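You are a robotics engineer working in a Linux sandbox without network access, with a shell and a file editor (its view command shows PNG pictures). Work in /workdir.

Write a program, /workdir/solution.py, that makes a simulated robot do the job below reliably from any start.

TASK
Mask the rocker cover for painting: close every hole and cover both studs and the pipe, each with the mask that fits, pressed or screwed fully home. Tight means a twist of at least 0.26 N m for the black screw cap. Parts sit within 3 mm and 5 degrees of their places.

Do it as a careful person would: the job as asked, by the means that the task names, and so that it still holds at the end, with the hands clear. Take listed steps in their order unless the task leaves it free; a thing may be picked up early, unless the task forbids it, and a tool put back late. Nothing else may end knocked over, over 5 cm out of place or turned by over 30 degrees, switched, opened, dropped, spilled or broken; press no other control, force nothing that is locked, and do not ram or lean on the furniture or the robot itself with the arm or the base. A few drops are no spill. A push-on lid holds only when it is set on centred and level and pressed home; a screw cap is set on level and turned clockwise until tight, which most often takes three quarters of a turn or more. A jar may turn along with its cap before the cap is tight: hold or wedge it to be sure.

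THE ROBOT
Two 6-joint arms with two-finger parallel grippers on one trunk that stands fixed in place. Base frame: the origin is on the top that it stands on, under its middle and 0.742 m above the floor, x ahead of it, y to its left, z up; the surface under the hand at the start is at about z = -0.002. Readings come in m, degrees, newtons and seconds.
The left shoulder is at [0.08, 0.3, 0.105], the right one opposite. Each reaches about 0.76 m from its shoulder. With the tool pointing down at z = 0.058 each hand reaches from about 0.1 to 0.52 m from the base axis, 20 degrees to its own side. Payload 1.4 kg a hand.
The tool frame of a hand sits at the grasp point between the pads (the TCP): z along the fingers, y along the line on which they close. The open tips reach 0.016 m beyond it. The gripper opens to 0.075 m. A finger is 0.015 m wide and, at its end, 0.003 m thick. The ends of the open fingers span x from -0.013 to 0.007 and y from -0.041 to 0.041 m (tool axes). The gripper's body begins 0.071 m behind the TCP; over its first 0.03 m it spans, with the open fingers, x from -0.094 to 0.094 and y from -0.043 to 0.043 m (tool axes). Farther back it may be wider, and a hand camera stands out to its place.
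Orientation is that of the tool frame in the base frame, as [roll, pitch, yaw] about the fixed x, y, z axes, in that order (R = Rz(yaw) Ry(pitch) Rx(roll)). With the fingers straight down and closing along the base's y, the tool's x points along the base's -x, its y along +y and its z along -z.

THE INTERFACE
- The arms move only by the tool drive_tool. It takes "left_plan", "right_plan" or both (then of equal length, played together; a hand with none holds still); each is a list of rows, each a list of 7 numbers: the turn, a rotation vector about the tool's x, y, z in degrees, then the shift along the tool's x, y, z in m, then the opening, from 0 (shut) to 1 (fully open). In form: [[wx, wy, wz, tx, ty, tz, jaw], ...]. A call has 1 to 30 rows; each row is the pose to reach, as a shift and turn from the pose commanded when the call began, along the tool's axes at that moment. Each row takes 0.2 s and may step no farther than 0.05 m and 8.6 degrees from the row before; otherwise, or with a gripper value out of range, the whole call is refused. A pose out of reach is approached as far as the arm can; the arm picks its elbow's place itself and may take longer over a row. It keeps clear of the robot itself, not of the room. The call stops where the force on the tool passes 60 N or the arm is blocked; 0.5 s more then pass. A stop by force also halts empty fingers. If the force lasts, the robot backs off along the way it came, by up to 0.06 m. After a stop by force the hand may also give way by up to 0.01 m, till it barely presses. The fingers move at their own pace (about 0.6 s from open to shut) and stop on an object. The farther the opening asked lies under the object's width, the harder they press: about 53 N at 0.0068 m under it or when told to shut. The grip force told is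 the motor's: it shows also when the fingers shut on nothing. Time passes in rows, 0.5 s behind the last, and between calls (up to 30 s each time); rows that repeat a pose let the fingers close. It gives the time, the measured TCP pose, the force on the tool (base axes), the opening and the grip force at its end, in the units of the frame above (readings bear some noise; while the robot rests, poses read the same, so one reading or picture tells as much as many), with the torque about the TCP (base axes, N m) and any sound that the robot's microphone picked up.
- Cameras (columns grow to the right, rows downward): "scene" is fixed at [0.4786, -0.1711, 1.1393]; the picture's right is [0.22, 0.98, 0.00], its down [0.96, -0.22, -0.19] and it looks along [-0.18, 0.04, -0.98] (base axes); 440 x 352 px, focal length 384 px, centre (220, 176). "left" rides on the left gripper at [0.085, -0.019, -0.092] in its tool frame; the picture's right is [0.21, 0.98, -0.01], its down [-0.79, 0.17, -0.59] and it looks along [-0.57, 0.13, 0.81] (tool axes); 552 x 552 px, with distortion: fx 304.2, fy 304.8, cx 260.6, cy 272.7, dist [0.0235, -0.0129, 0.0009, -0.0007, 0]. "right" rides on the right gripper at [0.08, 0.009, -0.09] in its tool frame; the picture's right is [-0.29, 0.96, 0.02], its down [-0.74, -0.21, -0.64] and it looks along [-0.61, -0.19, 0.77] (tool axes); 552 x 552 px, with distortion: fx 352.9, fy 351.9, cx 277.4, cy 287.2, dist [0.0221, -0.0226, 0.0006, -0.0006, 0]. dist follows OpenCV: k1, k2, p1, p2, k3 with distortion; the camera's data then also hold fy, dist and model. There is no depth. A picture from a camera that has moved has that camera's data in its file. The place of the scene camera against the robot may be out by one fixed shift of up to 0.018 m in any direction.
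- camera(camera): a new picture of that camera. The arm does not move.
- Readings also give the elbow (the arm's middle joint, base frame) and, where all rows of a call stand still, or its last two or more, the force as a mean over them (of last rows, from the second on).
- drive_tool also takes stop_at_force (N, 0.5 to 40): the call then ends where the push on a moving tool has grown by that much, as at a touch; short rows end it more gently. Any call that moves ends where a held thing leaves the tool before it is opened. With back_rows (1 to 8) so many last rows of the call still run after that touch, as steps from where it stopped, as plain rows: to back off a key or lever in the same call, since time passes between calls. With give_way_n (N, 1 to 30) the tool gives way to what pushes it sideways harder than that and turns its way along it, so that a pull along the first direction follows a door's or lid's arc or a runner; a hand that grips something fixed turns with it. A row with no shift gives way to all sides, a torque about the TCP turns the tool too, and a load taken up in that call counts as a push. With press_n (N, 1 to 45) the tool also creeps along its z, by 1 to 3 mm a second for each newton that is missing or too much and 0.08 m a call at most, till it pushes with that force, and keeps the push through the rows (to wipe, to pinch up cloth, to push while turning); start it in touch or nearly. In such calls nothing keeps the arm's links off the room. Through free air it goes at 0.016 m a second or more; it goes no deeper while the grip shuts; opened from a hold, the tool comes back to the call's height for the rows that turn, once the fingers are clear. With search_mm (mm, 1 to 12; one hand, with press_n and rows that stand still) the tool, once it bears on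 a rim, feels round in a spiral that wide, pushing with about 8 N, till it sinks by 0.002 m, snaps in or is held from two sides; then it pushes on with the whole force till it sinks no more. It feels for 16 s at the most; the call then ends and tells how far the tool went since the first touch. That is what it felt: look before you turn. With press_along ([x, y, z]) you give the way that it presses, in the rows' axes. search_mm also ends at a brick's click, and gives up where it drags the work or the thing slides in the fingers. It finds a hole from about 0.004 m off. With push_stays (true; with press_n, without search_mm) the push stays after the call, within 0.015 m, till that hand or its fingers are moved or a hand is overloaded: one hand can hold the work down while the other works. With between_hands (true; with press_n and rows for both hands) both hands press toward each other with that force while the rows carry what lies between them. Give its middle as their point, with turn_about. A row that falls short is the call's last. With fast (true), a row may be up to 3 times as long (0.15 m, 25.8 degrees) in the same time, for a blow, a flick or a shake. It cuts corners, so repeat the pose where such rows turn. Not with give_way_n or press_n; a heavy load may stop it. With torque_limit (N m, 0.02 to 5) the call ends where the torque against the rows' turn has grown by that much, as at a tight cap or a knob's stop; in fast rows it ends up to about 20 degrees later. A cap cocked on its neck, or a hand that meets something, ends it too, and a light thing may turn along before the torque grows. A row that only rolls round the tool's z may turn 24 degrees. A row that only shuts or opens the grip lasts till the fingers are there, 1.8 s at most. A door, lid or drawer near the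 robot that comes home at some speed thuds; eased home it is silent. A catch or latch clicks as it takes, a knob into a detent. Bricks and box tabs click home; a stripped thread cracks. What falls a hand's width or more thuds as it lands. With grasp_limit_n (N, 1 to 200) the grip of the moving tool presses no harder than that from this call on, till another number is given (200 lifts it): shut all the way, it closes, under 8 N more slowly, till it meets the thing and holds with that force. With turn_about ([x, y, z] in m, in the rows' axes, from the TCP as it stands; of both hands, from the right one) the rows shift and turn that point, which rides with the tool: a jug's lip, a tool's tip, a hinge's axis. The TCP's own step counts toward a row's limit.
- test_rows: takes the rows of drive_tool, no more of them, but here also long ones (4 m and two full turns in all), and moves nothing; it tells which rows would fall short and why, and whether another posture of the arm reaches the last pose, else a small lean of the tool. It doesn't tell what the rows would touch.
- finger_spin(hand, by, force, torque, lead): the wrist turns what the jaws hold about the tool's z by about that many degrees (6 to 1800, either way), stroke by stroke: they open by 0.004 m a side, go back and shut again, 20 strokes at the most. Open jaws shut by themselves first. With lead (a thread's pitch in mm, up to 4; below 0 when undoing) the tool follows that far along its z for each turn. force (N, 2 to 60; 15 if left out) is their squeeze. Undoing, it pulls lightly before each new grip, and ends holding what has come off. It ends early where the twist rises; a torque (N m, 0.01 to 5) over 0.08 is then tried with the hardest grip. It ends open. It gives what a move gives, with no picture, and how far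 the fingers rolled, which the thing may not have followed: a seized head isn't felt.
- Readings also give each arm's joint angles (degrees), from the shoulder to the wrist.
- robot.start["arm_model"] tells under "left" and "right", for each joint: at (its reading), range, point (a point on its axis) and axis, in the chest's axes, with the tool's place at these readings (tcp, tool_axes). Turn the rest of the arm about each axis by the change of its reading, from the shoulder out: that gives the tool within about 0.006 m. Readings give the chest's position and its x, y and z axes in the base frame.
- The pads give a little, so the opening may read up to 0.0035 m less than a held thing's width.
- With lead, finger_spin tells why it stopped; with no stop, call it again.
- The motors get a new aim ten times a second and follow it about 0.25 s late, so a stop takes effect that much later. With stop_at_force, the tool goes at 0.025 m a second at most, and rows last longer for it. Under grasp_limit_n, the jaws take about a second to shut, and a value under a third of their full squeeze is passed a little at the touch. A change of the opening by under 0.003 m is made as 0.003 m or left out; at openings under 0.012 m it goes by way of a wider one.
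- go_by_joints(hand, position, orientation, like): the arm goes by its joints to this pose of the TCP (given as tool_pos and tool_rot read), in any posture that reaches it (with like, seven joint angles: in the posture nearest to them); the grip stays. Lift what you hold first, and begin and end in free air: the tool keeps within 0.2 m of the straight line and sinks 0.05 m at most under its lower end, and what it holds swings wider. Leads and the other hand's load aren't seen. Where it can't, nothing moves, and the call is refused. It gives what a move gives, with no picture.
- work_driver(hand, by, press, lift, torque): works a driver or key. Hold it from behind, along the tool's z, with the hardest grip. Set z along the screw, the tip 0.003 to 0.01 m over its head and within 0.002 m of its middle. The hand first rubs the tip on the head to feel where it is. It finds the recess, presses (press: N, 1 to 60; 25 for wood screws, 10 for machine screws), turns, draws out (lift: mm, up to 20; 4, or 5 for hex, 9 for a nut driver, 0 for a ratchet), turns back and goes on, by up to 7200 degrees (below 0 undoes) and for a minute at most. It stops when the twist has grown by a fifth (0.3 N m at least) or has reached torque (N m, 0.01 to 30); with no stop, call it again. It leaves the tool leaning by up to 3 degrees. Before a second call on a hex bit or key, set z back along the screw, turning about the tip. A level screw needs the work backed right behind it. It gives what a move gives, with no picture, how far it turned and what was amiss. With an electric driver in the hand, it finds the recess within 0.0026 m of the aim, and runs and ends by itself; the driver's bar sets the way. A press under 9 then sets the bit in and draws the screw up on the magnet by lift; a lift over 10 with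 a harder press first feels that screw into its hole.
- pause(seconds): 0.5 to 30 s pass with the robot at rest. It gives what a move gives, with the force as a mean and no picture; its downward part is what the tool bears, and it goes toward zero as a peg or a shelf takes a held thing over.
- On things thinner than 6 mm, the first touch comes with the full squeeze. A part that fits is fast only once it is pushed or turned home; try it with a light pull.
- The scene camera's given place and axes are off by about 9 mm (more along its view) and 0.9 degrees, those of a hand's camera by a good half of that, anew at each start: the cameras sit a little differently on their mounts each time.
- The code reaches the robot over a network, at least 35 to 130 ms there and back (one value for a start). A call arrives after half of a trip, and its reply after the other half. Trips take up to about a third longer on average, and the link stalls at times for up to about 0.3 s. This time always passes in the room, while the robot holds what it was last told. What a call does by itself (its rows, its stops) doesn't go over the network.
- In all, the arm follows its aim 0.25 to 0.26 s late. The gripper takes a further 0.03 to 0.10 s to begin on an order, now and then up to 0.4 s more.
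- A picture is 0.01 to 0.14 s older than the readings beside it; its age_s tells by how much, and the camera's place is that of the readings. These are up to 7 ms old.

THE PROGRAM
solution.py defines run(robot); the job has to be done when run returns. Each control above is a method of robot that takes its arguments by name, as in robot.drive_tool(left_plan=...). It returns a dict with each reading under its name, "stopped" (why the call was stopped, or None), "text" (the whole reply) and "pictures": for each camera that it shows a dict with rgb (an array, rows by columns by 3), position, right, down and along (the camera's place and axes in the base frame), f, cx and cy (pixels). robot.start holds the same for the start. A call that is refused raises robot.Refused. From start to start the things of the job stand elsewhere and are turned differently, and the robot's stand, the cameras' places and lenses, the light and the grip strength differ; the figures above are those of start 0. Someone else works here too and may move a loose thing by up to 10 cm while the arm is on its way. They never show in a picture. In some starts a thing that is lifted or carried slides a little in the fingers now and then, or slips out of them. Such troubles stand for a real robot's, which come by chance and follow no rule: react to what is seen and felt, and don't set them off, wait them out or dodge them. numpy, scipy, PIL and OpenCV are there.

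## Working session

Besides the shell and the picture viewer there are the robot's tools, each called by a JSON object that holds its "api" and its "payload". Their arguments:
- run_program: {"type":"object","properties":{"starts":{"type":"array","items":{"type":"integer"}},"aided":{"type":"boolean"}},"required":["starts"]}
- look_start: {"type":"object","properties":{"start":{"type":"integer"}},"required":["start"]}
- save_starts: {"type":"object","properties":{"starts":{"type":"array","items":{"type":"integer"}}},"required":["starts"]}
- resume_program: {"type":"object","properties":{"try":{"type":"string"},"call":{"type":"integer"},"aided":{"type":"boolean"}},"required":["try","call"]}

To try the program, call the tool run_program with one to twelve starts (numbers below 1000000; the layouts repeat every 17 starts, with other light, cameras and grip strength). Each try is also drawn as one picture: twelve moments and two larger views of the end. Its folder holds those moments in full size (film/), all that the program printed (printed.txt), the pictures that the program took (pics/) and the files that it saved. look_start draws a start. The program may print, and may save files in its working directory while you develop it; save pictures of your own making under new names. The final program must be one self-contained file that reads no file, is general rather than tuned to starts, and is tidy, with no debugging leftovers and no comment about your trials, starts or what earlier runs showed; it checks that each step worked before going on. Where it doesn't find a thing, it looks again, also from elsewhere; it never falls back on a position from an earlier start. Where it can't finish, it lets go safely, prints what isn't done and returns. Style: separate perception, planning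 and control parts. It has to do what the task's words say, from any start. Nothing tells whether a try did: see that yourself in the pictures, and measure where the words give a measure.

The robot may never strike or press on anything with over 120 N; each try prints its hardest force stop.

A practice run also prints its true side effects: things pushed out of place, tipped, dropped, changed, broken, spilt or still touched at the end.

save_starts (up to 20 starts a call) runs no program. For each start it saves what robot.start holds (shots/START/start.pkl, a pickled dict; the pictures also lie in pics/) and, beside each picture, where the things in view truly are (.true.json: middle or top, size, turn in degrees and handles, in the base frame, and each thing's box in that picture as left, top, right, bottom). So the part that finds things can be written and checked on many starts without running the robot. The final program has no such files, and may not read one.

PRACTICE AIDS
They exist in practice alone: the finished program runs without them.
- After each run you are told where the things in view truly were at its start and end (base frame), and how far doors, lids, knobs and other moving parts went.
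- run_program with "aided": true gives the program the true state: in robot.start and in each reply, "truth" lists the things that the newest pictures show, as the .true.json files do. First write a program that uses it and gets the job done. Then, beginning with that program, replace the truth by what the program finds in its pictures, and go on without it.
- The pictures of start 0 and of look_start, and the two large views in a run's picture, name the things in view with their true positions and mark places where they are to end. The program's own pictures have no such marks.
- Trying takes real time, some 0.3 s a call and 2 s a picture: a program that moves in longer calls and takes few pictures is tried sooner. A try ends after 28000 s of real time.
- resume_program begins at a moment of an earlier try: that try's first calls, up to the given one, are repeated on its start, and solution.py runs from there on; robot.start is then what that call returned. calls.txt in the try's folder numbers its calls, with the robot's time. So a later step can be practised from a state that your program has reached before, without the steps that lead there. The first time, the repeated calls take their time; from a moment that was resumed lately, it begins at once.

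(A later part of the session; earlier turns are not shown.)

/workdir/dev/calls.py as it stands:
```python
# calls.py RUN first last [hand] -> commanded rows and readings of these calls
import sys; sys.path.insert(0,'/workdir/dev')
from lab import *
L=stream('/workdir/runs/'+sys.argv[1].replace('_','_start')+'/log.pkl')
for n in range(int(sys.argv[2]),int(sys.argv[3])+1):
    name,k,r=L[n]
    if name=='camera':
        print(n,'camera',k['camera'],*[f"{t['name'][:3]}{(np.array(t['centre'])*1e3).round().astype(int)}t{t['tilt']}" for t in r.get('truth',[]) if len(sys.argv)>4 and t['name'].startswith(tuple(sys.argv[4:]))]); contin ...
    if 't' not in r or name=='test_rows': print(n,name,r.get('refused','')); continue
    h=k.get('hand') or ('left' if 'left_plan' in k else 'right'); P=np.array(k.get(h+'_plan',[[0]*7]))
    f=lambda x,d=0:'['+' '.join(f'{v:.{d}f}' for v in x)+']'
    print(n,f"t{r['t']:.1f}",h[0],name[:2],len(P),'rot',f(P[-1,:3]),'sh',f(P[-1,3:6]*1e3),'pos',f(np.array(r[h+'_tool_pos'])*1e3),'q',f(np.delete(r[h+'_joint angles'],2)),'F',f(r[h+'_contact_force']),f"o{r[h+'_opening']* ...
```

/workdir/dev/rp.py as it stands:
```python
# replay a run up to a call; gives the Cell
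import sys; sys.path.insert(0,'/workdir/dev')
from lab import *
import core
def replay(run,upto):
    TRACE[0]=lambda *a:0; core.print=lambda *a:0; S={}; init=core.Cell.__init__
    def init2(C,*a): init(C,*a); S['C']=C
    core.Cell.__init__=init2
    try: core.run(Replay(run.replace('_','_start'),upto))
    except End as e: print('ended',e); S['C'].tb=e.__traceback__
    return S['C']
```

```bash
cd /workdir && cat src/20_views.py; sed -n 1,192p src/10_models.py
```

```text
# ======================================================================================
# Perception: pictures, holes and calibration
# ======================================================================================

PIXEL_NOISE = 0.3


def reported_pose(picture):
    u, _, v = np.linalg.svd(np.c_[picture["right"], picture["down"], picture["along"]])
    pose = shift(*picture["position"])
    pose[:3, :3] = u @ v
    return pose


def sample(image, pixels):
    """Image values at a grid of pixel positions."""
    return cv2.remap(image, pixels.astype(np.float32), None, cv2.INTER_CUBIC, borderMode=cv2.BORDER_REPLICATE)


class View:
    """A picture with its lens and its camera's pose in the world."""

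    def __init__(self, picture):
        self.rgb = np.ascontiguousarray(picture["rgb"], np.uint8)
        self.size = np.array(self.rgb.shape[1::-1])
        self.focal = np.array([picture["f"], picture.get("fy", picture["f"])], float)
        self.centre = np.array([picture["cx"], picture["cy"]]) - 0.5
        self.distortion = np.array(picture.get("dist", np.zeros(5)), float)
        self.pose = reported_pose(picture)
        self.hidden = np.zeros(self.rgb.shape[:2], np.uint8)
        self.slack, self.doubt = 1.5 * MM, 3 * MM
        self.grey = np.array([0.05, 0.05, 9.0])

    @property
    def eye(self):
        return self.pose[:3, 3]

    def to_pixels(self, local):
        """Pixels of points given in the camera's frame."""
        depth = np.maximum(local[..., 2], 1e-3)
        x, y = local[..., 0] / depth, local[..., 1] / depth
        k1, k2, p1, p2, k3 = self.distortion
        r = np.minimum(x * x + y * y, 2.0)
        gain = 1 + r * (k1 + r * (k2 + r * k3)) + 2 * np.clip(p1 * y + p2 * x, -0.01, 0.01)
        return np.stack([x * gain + p2 * r, y * gain + p1 * r], -1) * self.focal + self.centre

    def project(self, points):
        return self.to_pixels((points - self.eye) @ self.pose[:3, :3])

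    def to_local(self, pixels):
        """Lines of sight in the camera's frame, with a depth of one."""
        flat = (pixels - self.centre) / self.focal
        if flat.size:
            flat = cv2.undistortPoints(flat.reshape(-1, 1, 2), np.eye(3), self.distortion).reshape(pixels.shape)
        return np.concatenate([flat, np.ones(pixels.shape[:-1] + (1,))], -1)

    def rays(self, pixels):
        return unit(self.to_local(pixels)) @ self.pose[:3, :3].T

    def on_level(self, pixels, height):
        """Where the pixels' lines of sight pass a height."""
        rays = self.rays(pixels)
        return self.eye + rays * ((height - self.eye[2]) / np.minimum(rays[..., 2], -1e-3))[..., None]

    def distances_from(self, point):
        """For each pixel, how far its line of sight passes from a point."""
        grid = np.stack(np.meshgrid(*(np.linspace(1.5, size - 2.5, size // 4) for size in self.size)), -1)
        coarse = norm(self.eye + self.rays(grid) * norm(point - self.eye) - point)
        return cv2.resize(coarse.astype(np.float32), tuple(self.size.tolist()))

    def lines_up(self, point, places):
        """Whether one of the places lies about on the line of sight to a point."""
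        return any(norm(np.cross(place - self.eye, unit(point - self.eye))) < 14 * MM for place in places)

    def reaches(self, point, blocks, margin):
        """Whether the line of sight to a point passes clear of these blocks."""
        return in_sight(blocks, self.eye[None], point, margin)[0]

    def hide(self, solids, border):
        """Mark the pixels behind these convex solids as telling nothing."""
        for solid in solids:
            hull = cv2.convexHull(np.clip(self.project(solid), -5000, 5000).round().astype(np.int32))
            cv2.fillConvexPoly(self.hidden, hull, 1)
            cv2.polylines(self.hidden, [hull], True, 1, 2 * border + 1)

    def without(self, solids):
        view = copy.deepcopy(self)
        view.hide(solids, 3)
        return view

    def shows(self, pixels, border=2):
        inside = ((pixels >= border) & (pixels <= self.size - 1 - border)).all(-1)
        index = np.clip(pixels.round(), 0, self.size - 1).astype(int)
        return inside & (self.hidden[index[..., 1], index[..., 0]] == 0)


def ellipse_points(ellipse, count=32):
    """Points round an OpenCV ellipse and their outward normals."""
    centre, axes, angle = ellipse
    ring, rotation = circle(0.5, count), turn("z", angle * DEG)[:2, :2].T
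    return ring * axes @ rotation + centre, unit(ring * axes[::-1] @ rotation)


def ellipse_misfit(ellipse, points):
    centre, axes, angle = ellipse
    local = (points - centre) @ turn("z", angle * DEG)[:2, :2] * 2 / axes
    return np.std((norm(local) - 1) * norm(local) / (norm(local * 2 / axes) + 1e-9))


def peak_places(values):
    """Place of each row's maximum, to a fraction of a step."""
    rows, best = np.arange(len(values)), np.clip(values.argmax(1), 1, values.shape[1] - 2)
    before, at, after = (values[rows, best + step] for step in (-1, 0, 1))
    return best + 0.5 * np.clip((before - after) / np.minimum(before - 2 * at + after, -1e-6), -2, 2)


def trace_rim(grey, ellipse):
    """Quality, ellipse and rim pixels of the dark hole near an ellipse; None if there is none."""
    steps = np.arange(-3, 3.1, 0.5)
    for _ in range(2):
        points, normals = ellipse_points(ellipse)
        profiles = sample(grey, points[:, None] + normals[:, None] * steps[:, None])
        rise = profiles[:, 2:] - profiles[:, :-2]
        rim = points + normals * (steps[1] + 0.5 * peak_places(rise))[:, None]
        ellipse = cv2.fitEllipse(rim.astype(np.float32))
        if not ellipse[1][0] > 1.5:
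            return None
    misfit = ellipse_misfit(ellipse, rim)
    inner, outer = np.median(sample(grey, np.array([0.4 * rim + 0.6 * rim.mean(0), rim + 2 * normals])), 1)
    if misfit < 0.25 + 0.004 * ellipse[1][1] and np.percentile(rise.max(1), 10) > 2 and inner < 0.6 * outer:
        return np.median(rise.max(1)) / (misfit + 0.15), ellipse, rim
    return None


def find_rims(view):
    """Rim pixels (holes x 32 x 2) of all that looks like a dark round hole."""
    grey = cv2.GaussianBlur(view.rgb.astype(np.float32).mean(2), (0, 0), 0.7)
    found = []
    for level in np.geomspace(12, 170, 11):
        for contour in cv2.findContours((grey < level).astype(np.uint8), cv2.RETR_LIST, cv2.CHAIN_APPROX_NONE)[0]:
            if 8 <= len(contour) <= 450 and cv2.contourArea(contour, True) <= 0:
                centre, (short, long), angle = ellipse = cv2.fitEllipse(contour)
                if 1.5 < short and long < 3.5 * short and ellipse_misfit(ellipse, contour[:, 0]) < 0.3 + 0.03 * short:
                    found.append(trace_rim(grey, (centre, (short + 1, long + 1), angle)))
    kept = []
    for _, (centre, (short, _), _), rim in sorted(filter(None, found), key=lambda hole: -hole[0]):
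        apart = all(norm(other.mean(0) - centre) > 0.4 * max(short, width) for width, other in kept)
        if apart and view.shows(rim).all():
            kept.append((short, rim))
    return np.array([rim for _, rim in kept]).reshape(-1, 32, 2)


def rims_on_levels(view, rims, holes):
    """Centres (rims x holes x 3) of the rims at each hole's height, and whether their sizes suit."""
    points = view.on_level(rims[:, None], holes[None, :, 2, None])
    middle = points.mean(2)
    flat = (points - middle[:, :, None])[..., :2]
    moments = np.swapaxes(flat, 2, 3) @ flat + 1e-12 * np.eye(2)
    offset = np.linalg.solve(moments, np.swapaxes(flat, 2, 3) @ (norm(flat) ** 2 / 2)[..., None])[..., 0]
    radii = norm(flat - offset[:, :, None])
    middle[..., :2] += offset
    pixel = norm(middle - view.eye) / view.focal[0]
    suits = np.abs(radii.mean(2) - holes[:, 3]) < 0.2 * holes[:, 3] + 0.3 * pixel
    return middle, suits & (radii.std(2) < 0.1 * holes[:, 3] + 0.2 * pixel) & (pixel < 10 * MM)


def match_pattern(view, rims, holes, gate, stretch):
    """Placings of a hole pattern, best first: pose, and for each hole its rim's index or -1."""
    if len(rims) < 2:
        return []
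    centres, suits = rims_on_levels(view, rims, holes)
    rim_of, hole_of = np.nonzero(suits)
    seen, model = centres[suits][:, :2] @ [1, 1j], holes[hole_of, :2] @ [1, 1j]
    placings = {}
    for a, b in itertools.combinations(range(len(seen)), 2):
        if abs(model[b] - model[a]) < 30 * MM:
            continue
        factor = (seen[b] - seen[a]) / (model[b] - model[a])
        if abs(abs(factor) - 1) > stretch:
            continue
        misses = np.abs(seen[a] + factor * (model - model[a]) - seen) / gate
        near = misses < 1
        yaw = np.angle(np.vdot(model[near] - model[near].mean(), seen[near]))
        origin = seen[near].mean() - np.exp(1j * yaw) * model[near].mean()
        pairing = np.full(len(holes), -1)
        pairing[hole_of[near]] = rim_of[near]
        score = np.sum(1 - 0.5 * misses[near] ** 2)
        if score > placings.get(tuple(pairing), [0])[0]:
            placings[tuple(pairing)] = score, shift(origin.real, origin.imag) @ turn("z", yaw), pairing
    return [placing[1:] for placing in sorted(placings.values(), key=lambda placing: -placing[0])]


def minimise(residuals, start, rounds):
    """Gauss-Newton with soft outlier weights; `residuals` takes a batch of parameter vectors."""
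    values, probes = np.array(start, float), 1e-4 * np.eye(len(start) + 1, len(start), -1)
    for _ in range(rounds):
        batch = residuals(values + probes)
        weights = (1 + (batch[0] / 3) ** 2) ** -0.25
        slopes = (batch[1:] - batch[0]) / 1e-4 * weights
        values -= np.linalg.solve(slopes @ slopes.T, slopes @ (batch[0] * weights))
    return values


def hole_misses(cameras, points, sights):
    """Differences between the holes as predicted and as seen, on the plane at unit depth."""
    local = (points - cameras[..., None, :3, 3]) @ cameras[..., :3, :3]
    misses = np.nan_to_num(local[..., :2] / local[..., 2:] - sights)
    return misses.reshape(misses.shape[:-2] + (-1,))


def sight_holes(view, rims, holes, pairing, spread):
    """Correct the view's pose, known to `spread`, by the holes (in the world) that it shows.

    Returns their lines of sight, with NaN for the holes that are not seen."""
    given, rows = view.pose, np.arange(len(holes))
    correction = np.zeros(6)
    for gate in (4.0, 2.0, 1.5):
        centres = rims_on_levels(view, rims, holes)[0][pairing, rows]
        local = apply(inverse(view.pose), centres)
        sights = np.where(pairing[:, None] < 0, np.nan, local[:, :2] / local[:, 2:])

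        def residuals(batch):
            misses = hole_misses(given @ to_pose(batch * spread), holes[:, :3], sights)
            return np.c_[misses * view.focal[0] / PIXEL_NOISE, batch]

        correction = minimise(residuals, correction, 4)
        view.pose = given @ to_pose(correction * spread)
        centres, suits = rims_on_levels(view, rims, holes)
        misses = np.where(suits, norm(view.project(centres) - view.project(holes[:, :3])), np.inf)
        pairing = np.where(misses.min(0) < gate, misses.argmin(0), -1)
    return np.where(pairing[:, None] < 0, np.nan, sights)


def pose_spread(millimetres, degrees):
    return np.repeat([millimetres * MM, degrees * DEG], 3)


class ArmModel:
    """Where tool and camera truly are at given joint readings.

    The errors, in units of their spread, are those of the root's pose, the joints' zeros,
    their sag under gravity, their backlash and the camera's mount."""

    USUAL = np.r_[np.zeros(12), np.array([0, 0.05, 0.3, 0.6, 0.6, 0]) * DEG, np.zeros(12)]
    SPREAD = np.r_[np.full(3, 15 * MM), np.array([0.7, 1, 2]) * DEG, np.array([0.5, 1, 1, 3, 2, 2.5]) * DEG,
                   np.array([1, 0.05, 0.2, 0.5, 0.5, 1]) * DEG, np.full(6, 0.15 * DEG), pose_spread(5, 0.8)]

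    def __init__(self, root, mount):
        self.root, self.given_mount = root, mount
        self.errors = np.zeros(len(self.SPREAD))

    def split(self, errors):
        values = self.USUAL + self.SPREAD * (self.errors if errors is None else errors)
        return np.split(values, 5, -1)

    def base(self, errors=None):
        return self.root @ to_pose(self.split(errors)[0])

    def mount(self, errors=None):
        return self.given_mount @ to_pose(self.split(errors)[4])

    def true_joints(self, q, lead=0.0, errors=None):
        """`lead` is how far the commanded angles lie beyond the readings."""
        _, zeros, sag, backlash, _ = self.split(errors)
        return q + zeros + sag * gravity_torques(q) + backlash * np.tanh(lead / 0.003)

    def tool(self, q, lead=0.0, errors=None):
        return self.base(errors) @ forward(self.true_joints(q, lead, errors))

    def joints(self, tool, lead=0.0):
        """Joint readings at which the tool truly has these poses."""
        q = true = solve_joints(inverse(self.base()) @ tool)
        for _ in range(3):
            q = q + true - self.true_joints(q, lead)
        return q


class Calibration:
    """Fits both arms' errors, and the size of the things, to all views of the cover's holes."""

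    VIEW_SPREAD = pose_spread(0.3, 0.08)
    SCALE_SPREAD = 0.03

    def __init__(self, models, cover, scale):
        self.models, self.cover, self.scale = models, cover, scale
        self.records = {hand: [] for hand in models}
        self.fingertips = {}

    @property
    def holes(self):
        return np.c_[apply(self.cover, COVER_HOLES[:, :3] * self.scale), COVER_HOLES[:, 3] * self.scale]

    def add_view(self, hand, q, lead, view, sights):
        twists = np.r_[np.zeros((1, 6)), np.diag(self.VIEW_SPREAD)]
        misses = hole_misses(view.pose @ to_pose(twists), self.holes[:, :3], sights)
        slopes = misses[1:] - misses[0]
        covariance = slopes.T @ slopes + np.eye(sights.size) * (PIXEL_NOISE / view.focal[0]) ** 2
        self.records[hand].append((q, lead, sights, inverse(np.linalg.cholesky(covariance))))

    def add_fingertips(self, hand, views, opening):
        tips = (FINGER_APEX + [0, opening / 2, 0]) * [[1, -1, 1], [1, 1, 1]]
        lines = apply(inverse(self.models[hand].mount()), np.stack([tips, tips - 0.02 * UP], 1))
        pixels = find_fingertips(views, views[0].to_pixels(lines))
        if pixels is not None:
            self.fingertips[hand] = tips, views[0].to_local(pixels)[:, :2]

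    def arm_residuals(self, hand, errors, scales):
        model, parts = self.models[hand], [errors]
        if self.records[hand]:
            q, lead, sights, whiten = map(np.array, zip(*self.records[hand]))
            cameras = model.tool(q, lead, errors[:, None]) @ model.mount(errors[:, None])
            points = apply(self.cover, COVER_HOLES[:, :3] * scales[:, None, None, None])
            parts.append((whiten @ hole_misses(cameras, points, sights)[..., None]).reshape(len(errors), -1))
        if hand in self.fingertips:
            parts.append(hole_misses(model.mount(errors), *self.fingertips[hand]) / 0.003)
        return np.hstack(parts)

    def fit_all(self):
        def residuals(batch):
            scales = self.scale + self.SCALE_SPREAD * batch[:, 0]
            arms = zip(HANDS, np.split(batch[:, 1:], 2, 1))
            return np.hstack([batch[:, :1]] + [self.arm_residuals(hand, errors, scales) for hand, errors in arms])

        values = minimise(residuals, np.concatenate([[0]] + [self.models[hand].errors for hand in HANDS]), 8)
        self.scale += self.SCALE_SPREAD * values[0]
        for hand, errors in zip(HANDS, np.split(values[1:], 2)):
            self.models[hand].errors = errors

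    def fit_arm(self, hand):
        model = self.models[hand]
        model.errors = minimise(lambda batch: self.arm_residuals(hand, batch, np.array([self.scale])), model.errors, 3)


def find_fingertips(views, expected):
    """Pixels of the two fingertips, from views in which only the background differs."""
    grey = np.percentile([view.rgb.mean(2) / np.median(view.rgb[:150].mean(2)) for view in views], 60, axis=0)
    dark = cv2.GaussianBlur(grey, (0, 0), 0.7) < 0.68
    labels = cv2.connectedComponents(dark.astype(np.uint8))[1]
    pixels = np.argwhere(dark & (np.bincount(labels.ravel())[labels] > 3000))[:, ::-1].astype(float)
    tips = []
    for tip, behind in expected:
        near = pixels[norm(pixels - tip) < 70]
        if len(near) < 50:
            return None
        reach = near @ unit(tip - behind)
        tips.append(near[reach > reach.max() - 1.5].mean(0))
    return np.array(tips)


# ======================================================================================
# Models of the things and of the robot (figures in millimetres at nominal size)
# ======================================================================================

def lathe(*rings, x=0.0, count=24):
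    """Corners of a convex round solid, from (radius, height) pairs."""
    return MM * np.vstack([np.c_[circle(r, count) + [x, 0], np.full(count, z)] for r, z in rings])


def bar(length, width, low, high, bevel):
    """Corners of a block with bevelled edges."""
    x, y = length / 2, width / 2
    corners = [(x - bevel, y - bevel, high)]
    corners += [(x - a, y - b, z) for z in (low, high - bevel) for a, b in ((bevel, 0), (0, bevel))]
    return MM * np.vstack([np.array(corners) * [a, b, 1] for a in (-1, 1) for b in (-1, 1)])


# Dark openings as x, y, height above the bench and radius.
COVER_HOLES = MM * np.array(
    [(x, 0, 56, 11.7) for x in (-120, -40, 40, 120)]
    + [(-80, 39, 65, 13.7), (70, 40, 53.3, 8.8), (94, 40, 53.3, 2.7), (150, 40, 77, 4.8)]
    + [(x, y, 53, 3.9) for x in (-140, 140) for y in (-81, 81)])
BOARD_HOLES = MM * np.array([(-48, 57, 22, 11.7), (8, 57, 22, 11.7), (-48, 0, 22, 3.9), (-4, 0, 22, 3.9),
                             (-11, -54, 22, 13.7), (-27, -54, 22, 8.8)])
BRASS = ((150, 40, 66), (-214, 0, 9), (214, 0, 9))


# A mask is gripped across its top or its foot; just to move it, also by both ends or by its collar.
TOP, FOOT, ENDS, COLLAR = range(4)


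@dataclass(frozen=True)
class Hold:
    """A place to grip a mask: its middle, and the width across it for each closing direction."""
    middle: np.ndarray
    widths: tuple
    part: int


@dataclass(frozen=True, eq=False)
class Kind:
    """A kind of mask. Its frame has the origin at the leading end and z toward the handle."""
    name: str
    colour: str
    plug: list
    head: list
    holds: tuple
    depth: float
    is_round: bool = True
    is_keyed: bool = False
    is_screwed: bool = False

    @property
    def solids(self):
        return self.plug + self.head

    @property
    def points(self):
        return np.vstack(self.solids)

    @property
    def height(self):
        return self.points[:, 2].max()

    @property
    def width(self):
        return 2 * norm(self.points[:, :2]).max()

    @property
    def middle(self):
        return UP * self.height / 2

    @property
    def tip(self):
        """Middle of the end that meets the seat first."""
        return self.solids[0].mean(0) * [1, 1, 0]

    @property
    def radius(self):
        return norm(self.points - self.middle).max()

    @property
    def balls(self):
        return np.array([(*self.middle, self.radius)])

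    @property
    def area(self):
        """Rough area of its outline from a slanting view."""
        slanted = apply(turn("x", 45 * DEG), self.points)[:, :2].astype(np.float32)
        return 0.9 * cv2.contourArea(cv2.convexHull(slanted))

    def scaled(self, scale):
        holds = tuple(Hold(hold.middle * scale, tuple((spin, width * scale) for spin, width in hold.widths),
                           hold.part) for hold in self.holds)
        plug, head = ([solid * scale for solid in solids] for solids in (self.plug, self.head))
        return replace(self, plug=plug, head=head, holds=holds, depth=self.depth * scale)


def round_hold(height, width, part, x=0.0):
    return Hold(MM * np.array([x, 0, height]), tuple((a * DEG, width * MM) for a in range(0, 360, 10)), part)


def bar_hold(height, length, width):
    widths = tuple((a * DEG, (length if a % 180 else width) * MM) for a in range(0, 360, 90))
    return Hold(MM * height * UP, widths, TOP)


def sensor_plate(low, high):
    return np.vstack([lathe((radius, low), (radius, high), x=end * (26 - radius)) + [0, side * (14 - radius) * MM, 0]
                      for end, radius in ((-1, 7), (1, 12.4)) for side in (-1, 1)])


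# The wide holes are closed first, so that nothing small can fall into them.
KINDS = (
    Kind("black screw cap", "black", depth=10 * MM, is_round=False, is_screwed=True,
         plug=[lathe((12.8, 0), (12.8, 10))],
         head=[lathe((20.5, 10), (20.5, 16)), bar(37, 11, 16, 31, 1.5)],
         holds=(bar_hold(24.5, 37, 11), round_hold(2, 26, FOOT))),
    Kind("blue bung", "blue", depth=16 * MM,
         plug=[lathe((9.3, 0), (11.4, 16))],
         head=[lathe((16, 16), (16, 19)), lathe((7.5, 19), (7.5, 34), (6.5, 35))],
         holds=(round_hold(27.5, 15, TOP), round_hold(7.5, 21, FOOT))),
    Kind("orange sensor mask", "warm", depth=13 * MM, is_round=False, is_keyed=True,
         plug=[lathe((7.5, 0), (8.3, 1.5), (8.3, 13), x=-10), lathe((2, 6), (2.3, 13), x=14, count=8)],
         head=[sensor_plate(13, 17), bar(30, 12, 17, 32, 1.5)],
         holds=(bar_hold(25.5, 30, 12), round_hold(5, 16.6, FOOT, x=-10))),
    Kind("red pipe cap", "warm", depth=21 * MM,
         plug=[],
         head=[lathe((10.5, 0), (10.5, 25), (8.5, 27))],
         holds=(round_hold(19, 21, TOP), round_hold(5, 21, FOOT))),
    Kind("green stud cap", "green", depth=18 * MM,
         plug=[],
         head=[lathe((6.5, 0), (6.5, 20), (4.5, 22))],
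         holds=(round_hold(16, 13, TOP), round_hold(3, 13, FOOT))),
    Kind("yellow bung", "yellow", depth=14 * MM,
         plug=[lathe((2.9, 0), (3.75, 6.5), (3.9, 14))],
         head=[lathe((8.5, 14), (8.5, 16.8)), lathe((6, 16.8), (6, 33))],
         holds=(round_hold(25.5, 12, TOP), round_hold(6, 7.5, FOOT))),
)

# For each of these kinds, the mouths of its seats on the cover.
SEATS = (
    [(-80, 39, 65)],
    [(x, 0, 56) for x in (-120, -40, 40, 120)],
    [(80, 40, 53.3)],
    [(150, 40, 77)],
    [(-80, -42, 73.5), (80, -42, 73.5)],
    [(x, y, 53) for x in (-140, 140) for y in (-81, 81)],
)

ARM_ROOTS = {"left": shift(0.06, 0.3, 0.105), "right": shift(0.06, -0.3, 0.105)}
INWARD = {"left": -1.0, "right": 1.0}
FINGER_APEX = MM * np.array([5.0, 1.6, 16.0])
PAD_MIDDLE = MM * np.array([1.0, 0.0, 10.0])

# Sections of a finger: z, lowest x, highest x and thickness.
FINGER_SECTIONS = MM * np.array([(16, -3, 6, 3), (0, -19, 7, 6), (-22, -43, 7, 11), (-50, -90, 7, 27)])


def stand_blocks(bases):
    """The arms' base plates and feet, and the trunk between them."""
    trunk = np.mean([base[:3, 3] for base in bases], 0) - [0.065, 0, 0]
    return ([block(base, 0.04, 0.105, 0.02) for base in bases] + [column(base[:3, 3], 0.05, 0.11) for base in bases]
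            + [column(trunk, 0.052, 0.07), column(trunk, 0.03, 1.0)])


# Roughly the zones from which the robot's own guard keeps the hands, as their joints read.
GUARDED = ([block(root, 0.045, 0.115, 0.06, 0.045) for root in ARM_ROOTS.values()]
           + [column(root[:3, 3], 0.06, 0.15) for root in ARM_ROOTS.values()] + [column((-0.005, 0), 0.052, 0.07)])


def gripper_solids(opening):
    """Convex solids of the fingers and the gripper's body in the tool frame."""
    rings = [np.array([(x, y, z) for x in (low, high) for y in (opening / 2, opening / 2 + thickness)])
             for z, low, high, thickness in FINGER_SECTIONS]
    body = MM * np.array(list(itertools.product((-94, 9), (-60, 60), (-85, -50))))
    return [np.vstack(pair) * [1, side, 1] for pair in zip(rings, rings[1:]) for side in (-1, 1)] + [body]


def hand_balls(opening, eye):
    """Balls (x, y, z, radius) that fill the hand, in the tool frame; `eye` is its camera's place."""
    balls = []
    for z in MM * np.array([14.5, 10, 5, -1, -8, -16, -25, -35, -45]):
        low, high, thickness = (np.interp(-z, -FINGER_SECTIONS[:, 0], column) for column in FINGER_SECTIONS.T[1:])
        radius = thickness / 2
        for x in np.linspace(low + radius, high - radius, 2 if z > 0 else 3):
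            balls += [(x, side * (opening / 2 + radius), z, radius) for side in (-1, 1)]
    balls += [MM * np.array([x, y, -68, 23]) for x in (-80, -44, -8) for y in (-32, 0, 32)]
    balls += list(MM * np.array([(-44, 0, -110, 38), (-44, 0, -160, 44), (10, 0, -100, 18), (45, 0, -100, 18)]))
    return np.array(balls + [(*(eye + [8 * MM, 0, -8 * MM]), 30 * MM)])
```

```bash
cd /workdir && ls runs/035_start168 runs/035_start168/pics | head -70; head -12 runs/035_start168/trace.txt | cut -c1-400; python dev/calls.py 035_168 0 12; cat dev/show.py; cat dev/snap.py
```

```text
runs/035_start168:
calls.txt
cases.pkl
core_used.py
film
film.png
fits.pkl
log.pkl
pics
printed.txt
solution.py
trace.txt

runs/035_start168/pics:
000_left.json
000_left.png
000_right.json
000_right.png
000_scene.json
000_scene.png
001_left.json
001_left.png
002_right.json
002_right.png
008_scene.json
008_scene.png
013_left.json
013_left.png
016_left.json
016_left.png
020_left.json
020_left.png
023_left.json
023_left.png
029_left.json
029_left.png
033_left.json
033_left.png
038_left.json
038_left.png
041_left.json
041_left.png
045_left.json
045_left.png
048_left.json
048_left.png
052_left.json
052_left.png
062_right.json
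062_right.png
065_right.json
065_right.png
069_right.json
069_right.png
072_right.json
072_right.png
076_right.json
076_right.png
079_right.json
079_right.png
084_right.json
084_right.png
088_right.json
088_right.png
091_right.json
091_right.png
094_right.json
094_right.png
098_right.json
098_right.png

[93 t119] next black screw cap [213.3 -614.4 12.0] 0.18 1
[96 t122] examine #0 black [214.5 -615.0 16.8] tilt 2 ov 0.97/1.59 0
[96 t122] plan right 0.961 0 24.8 10 [-56 24 95 65 -9 -72]
[99 t128] examine #1 black [213.9 -615.0 16.6] tilt 2 ov 0.97/1.61 0
[103 t135] grip [-0.6 -0.8 -1.7] 10.8 10.8 53.6
[105 t137] held #2 black tilt 3 ov 0.94/1.26 [-0.1 0.0 -0.4 -0.3 0.4 -0.1]
[108 t141] held #3 black tilt 1 ov 0.95/1.29 [0.0 -0.0 0.2 -0.1 -0.9 0.6]
[120 t154] held #4 black tilt 1 ov 0.96/1.29 [-0.1 0.0 -0.1 0.1 -0.1 0.2]
[120 t154] entry [0.0 4.0] [-0.6 0.9 7.3] 9.6 true 0.087 1
[122 t156] held #5 black tilt 2 ov 0.95/1.27 [-0.2 -0.0 0.1 -0.1 -0.0 0.3]
[134 t168] held #6 black tilt 0 ov 0.94/1.27 [-0.0 -0.0 -0.1 -0.0 0.0 0.1]
0 t0.0 r st 1 rot [0 0 0] sh [0 0 0] pos [399 -294 127] q [0 26 72 83 89 1] F [1 -0 -0] o75.0  
1 camera left
2 camera right
3 test_rows 
4 t4.1 l dr 16 rot [-31 -36 -76] sh [296 263 -175] pos [105 553 296] q [-80 -21 88 71 90 -0] F [2 -1 2] o75.0  
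5 test_rows 
6 t8.0 r dr 16 rot [31 -36 76] sh [301 -262 -164] pos [101 -554 295] q [-80 -21 88 70 91 -0] F [1 -1 1] o75.0  
7 camera scene
8 test_rows 
9 t11.2 l dr 12 rot [57 16 48] sh [156 -345 -114] pos [402 314 257] q [-9 -1 80 67 77 6] F [-2 -1 -2] o75.0  
10 t14.2 l dr 12 rot [34 25 36] sh [191 -301 14] pos [297 -20 227] q [43 13 72 65 66 11] F [-2 2 -2] o75.0  
11 camera left
12 test_rows 
# show.py RUN SIZE COLS call[:zoom[:u,v]] ...  -> tmp/a.png with the pictures of these calls
import sys; sys.path.insert(0,'/workdir/dev')
from lab import *
import glob
run='/workdir/runs/'+sys.argv[1].replace('_','_start'); L=stream(run+'/log.pkl'); ims=[]; S=int(sys.argv[2])
for a in sys.argv[4:]:
    a=a.split(':'); n=int(a[0])
    while L[n][0]!='camera': n-=1
    im=list(unpacked(L[n][2])['pictures'].values())[0]['rgb'][...,::-1]; z=S/im.shape[1]*(float(a[1]) if len(a)>1 else 1)
    c=np.array(eval(a[2])) if len(a)>2 else np.array(im.shape[1::-1])/2
    im=cv2.warpAffine((255*(im/255.)**.8).astype('u1'),np.c_[np.eye(2)*z,S/2-z*c],(S,S),flags=cv2.INTER_CUBIC)
    cv2.putText(im,f"{n} {L[n][1]['camera']}",(2,13),0,.45,(0,0,0),3); cv2.putText(im,f"{n} {L[n][1]['camera']}",(2,13),0,.45,(255,255,255)); ims.append(im)
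montage(ims,int(sys.argv[3]),'/workdir/tmp/a.png')
# snap.py RUN CALL : replays with the code of that run, pickles the Cell to tmp/cell.pkl
import sys,importlib.util; sys.path.insert(0,'/workdir/dev')
spec=importlib.util.spec_from_file_location('core','/workdir/runs/%s/core_used.py'%sys.argv[1].replace('_','_start')); m=importlib.util.module_from_spec(spec); sys.modules['core']=m; spec.loader.exec_module(m)
from rp import *
C=replay(sys.argv[1],int(sys.argv[2])); C.robot=C.tb=None
for a in C.arms: a.robot=None
pickle.dump(C,open('/workdir/tmp/cell.pkl','wb'))
```

```bash
cd /workdir && cat dev/solution_dev.py; cat dev/exp.py
```

```text
import sys; sys.path.insert(0,'/workdir/dev')
from wrap import run
# experiments by start number (only starts saved under shots/)
import pickle,numpy as np,core
from core import *
def number(R,among):
    for n in among:
        s=pickle.load(open(f'/workdir/shots/{n}/start.pkl','rb'))
        if np.allclose(s['pictures']['scene']['position'],R.start['pictures']['scene']['position'],atol=1e-4): return n
def setup(R):
    if number(R,range(50,60)) is not None:
        core.trace('EXP tug')
        review=core.Job.review
        def review2(J):
            for seat in (J.bench.seats[2],J.bench.seats[-1]):
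                J.bench.unseat(seat); m=J.bench.masks[-1]; m.failures=1
                J.attempt('tug',J.handler.pick,m)
                for arm in J.cell.arms:
                    if arm.load: J.attempt('down',J.handler.set_down,arm)
                seat.is_taken=seat.is_fast=True
            review(J)
        core.Job.review=review2
```

```bash
cd /workdir && python dev/show.py 035_168 500 3 7 11 120 122 134 1564; python dev/calls.py 035_168 120 136 | cut -c1-260
```

```text
120 camera right
121 t155.6 r dr 6 rot [3 -4 -1] sh [-10 -2 -27] pos [368 -89 107] q [35 29 71 77 84 -30] F [-3 -1 -2] o10.8  
122 camera right
123 t157.6 r dr 5 rot [2 2 -1] sh [5 -6 11] pos [369 -91 104] q [35 29 72 76 85 -30] F [1 1 3] o10.8  
124 t158.6 r dr 2 rot [0 -0 -0] sh [-1 -1 0] pos [369 -91 104] q [35 29 72 76 85 -30] F [1 2 4] o10.8  
125 t159.6 r dr 2 rot [0 -0 -0] sh [-1 -1 0] pos [370 -91 104] q [35 29 72 76 85 -30] F [-1 0 4] o10.8  
126 t160.6 r dr 2 rot [-0 0 0] sh [0 0 -0] pos [369 -91 104] q [35 29 72 76 85 -30] F [-1 0 4] o10.8  
127 t161.6 r dr 2 rot [0 0 0] sh [0 -0 -0] pos [371 -91 104] q [35 29 72 76 85 -30] F [1 0 1] o10.8  
128 t162.6 r dr 2 rot [-2 -1 -0] sh [-3 4 1] pos [372 -90 104] q [35 29 72 76 85 -30] F [0 0 3] o10.8  
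129 t163.6 r dr 2 rot [-1 1 0] sh [5 4 -1] pos [372 -90 104] q [35 29 72 76 85 -30] F [0 1 3] o10.8  
130 t164.6 r dr 2 rot [-0 0 0] sh [1 1 -0] pos [372 -90 104] q [35 29 72 76 85 -30] F [1 2 4] o10.8  
131 t165.6 r dr 2 rot [-0 0 0] sh [1 1 -0] pos [372 -90 104] q [35 29 72 76 86 -30] F [2 1 3] o10.8  
132 t166.7 r dr 3 rot [-1 1 0] sh [1 -1 10] pos [372 -90 104] q [35 29 72 76 86 -30] F [-1 -1 6] o10.8  
133 t167.8 r dr 2 rot [-1 1 0] sh [1 -0 7] pos [372 -90 104] q [35 30 71 76 86 -30] F [-2 -2 9] o10.8  
134 camera right
135 t169.8 r dr 6 rot [3 -4 -0] sh [-10 -2 -29] pos [372 -90 109] q [35 30 70 78 85 -30] F [-2 -2 -1] o10.8  
136 camera right
```

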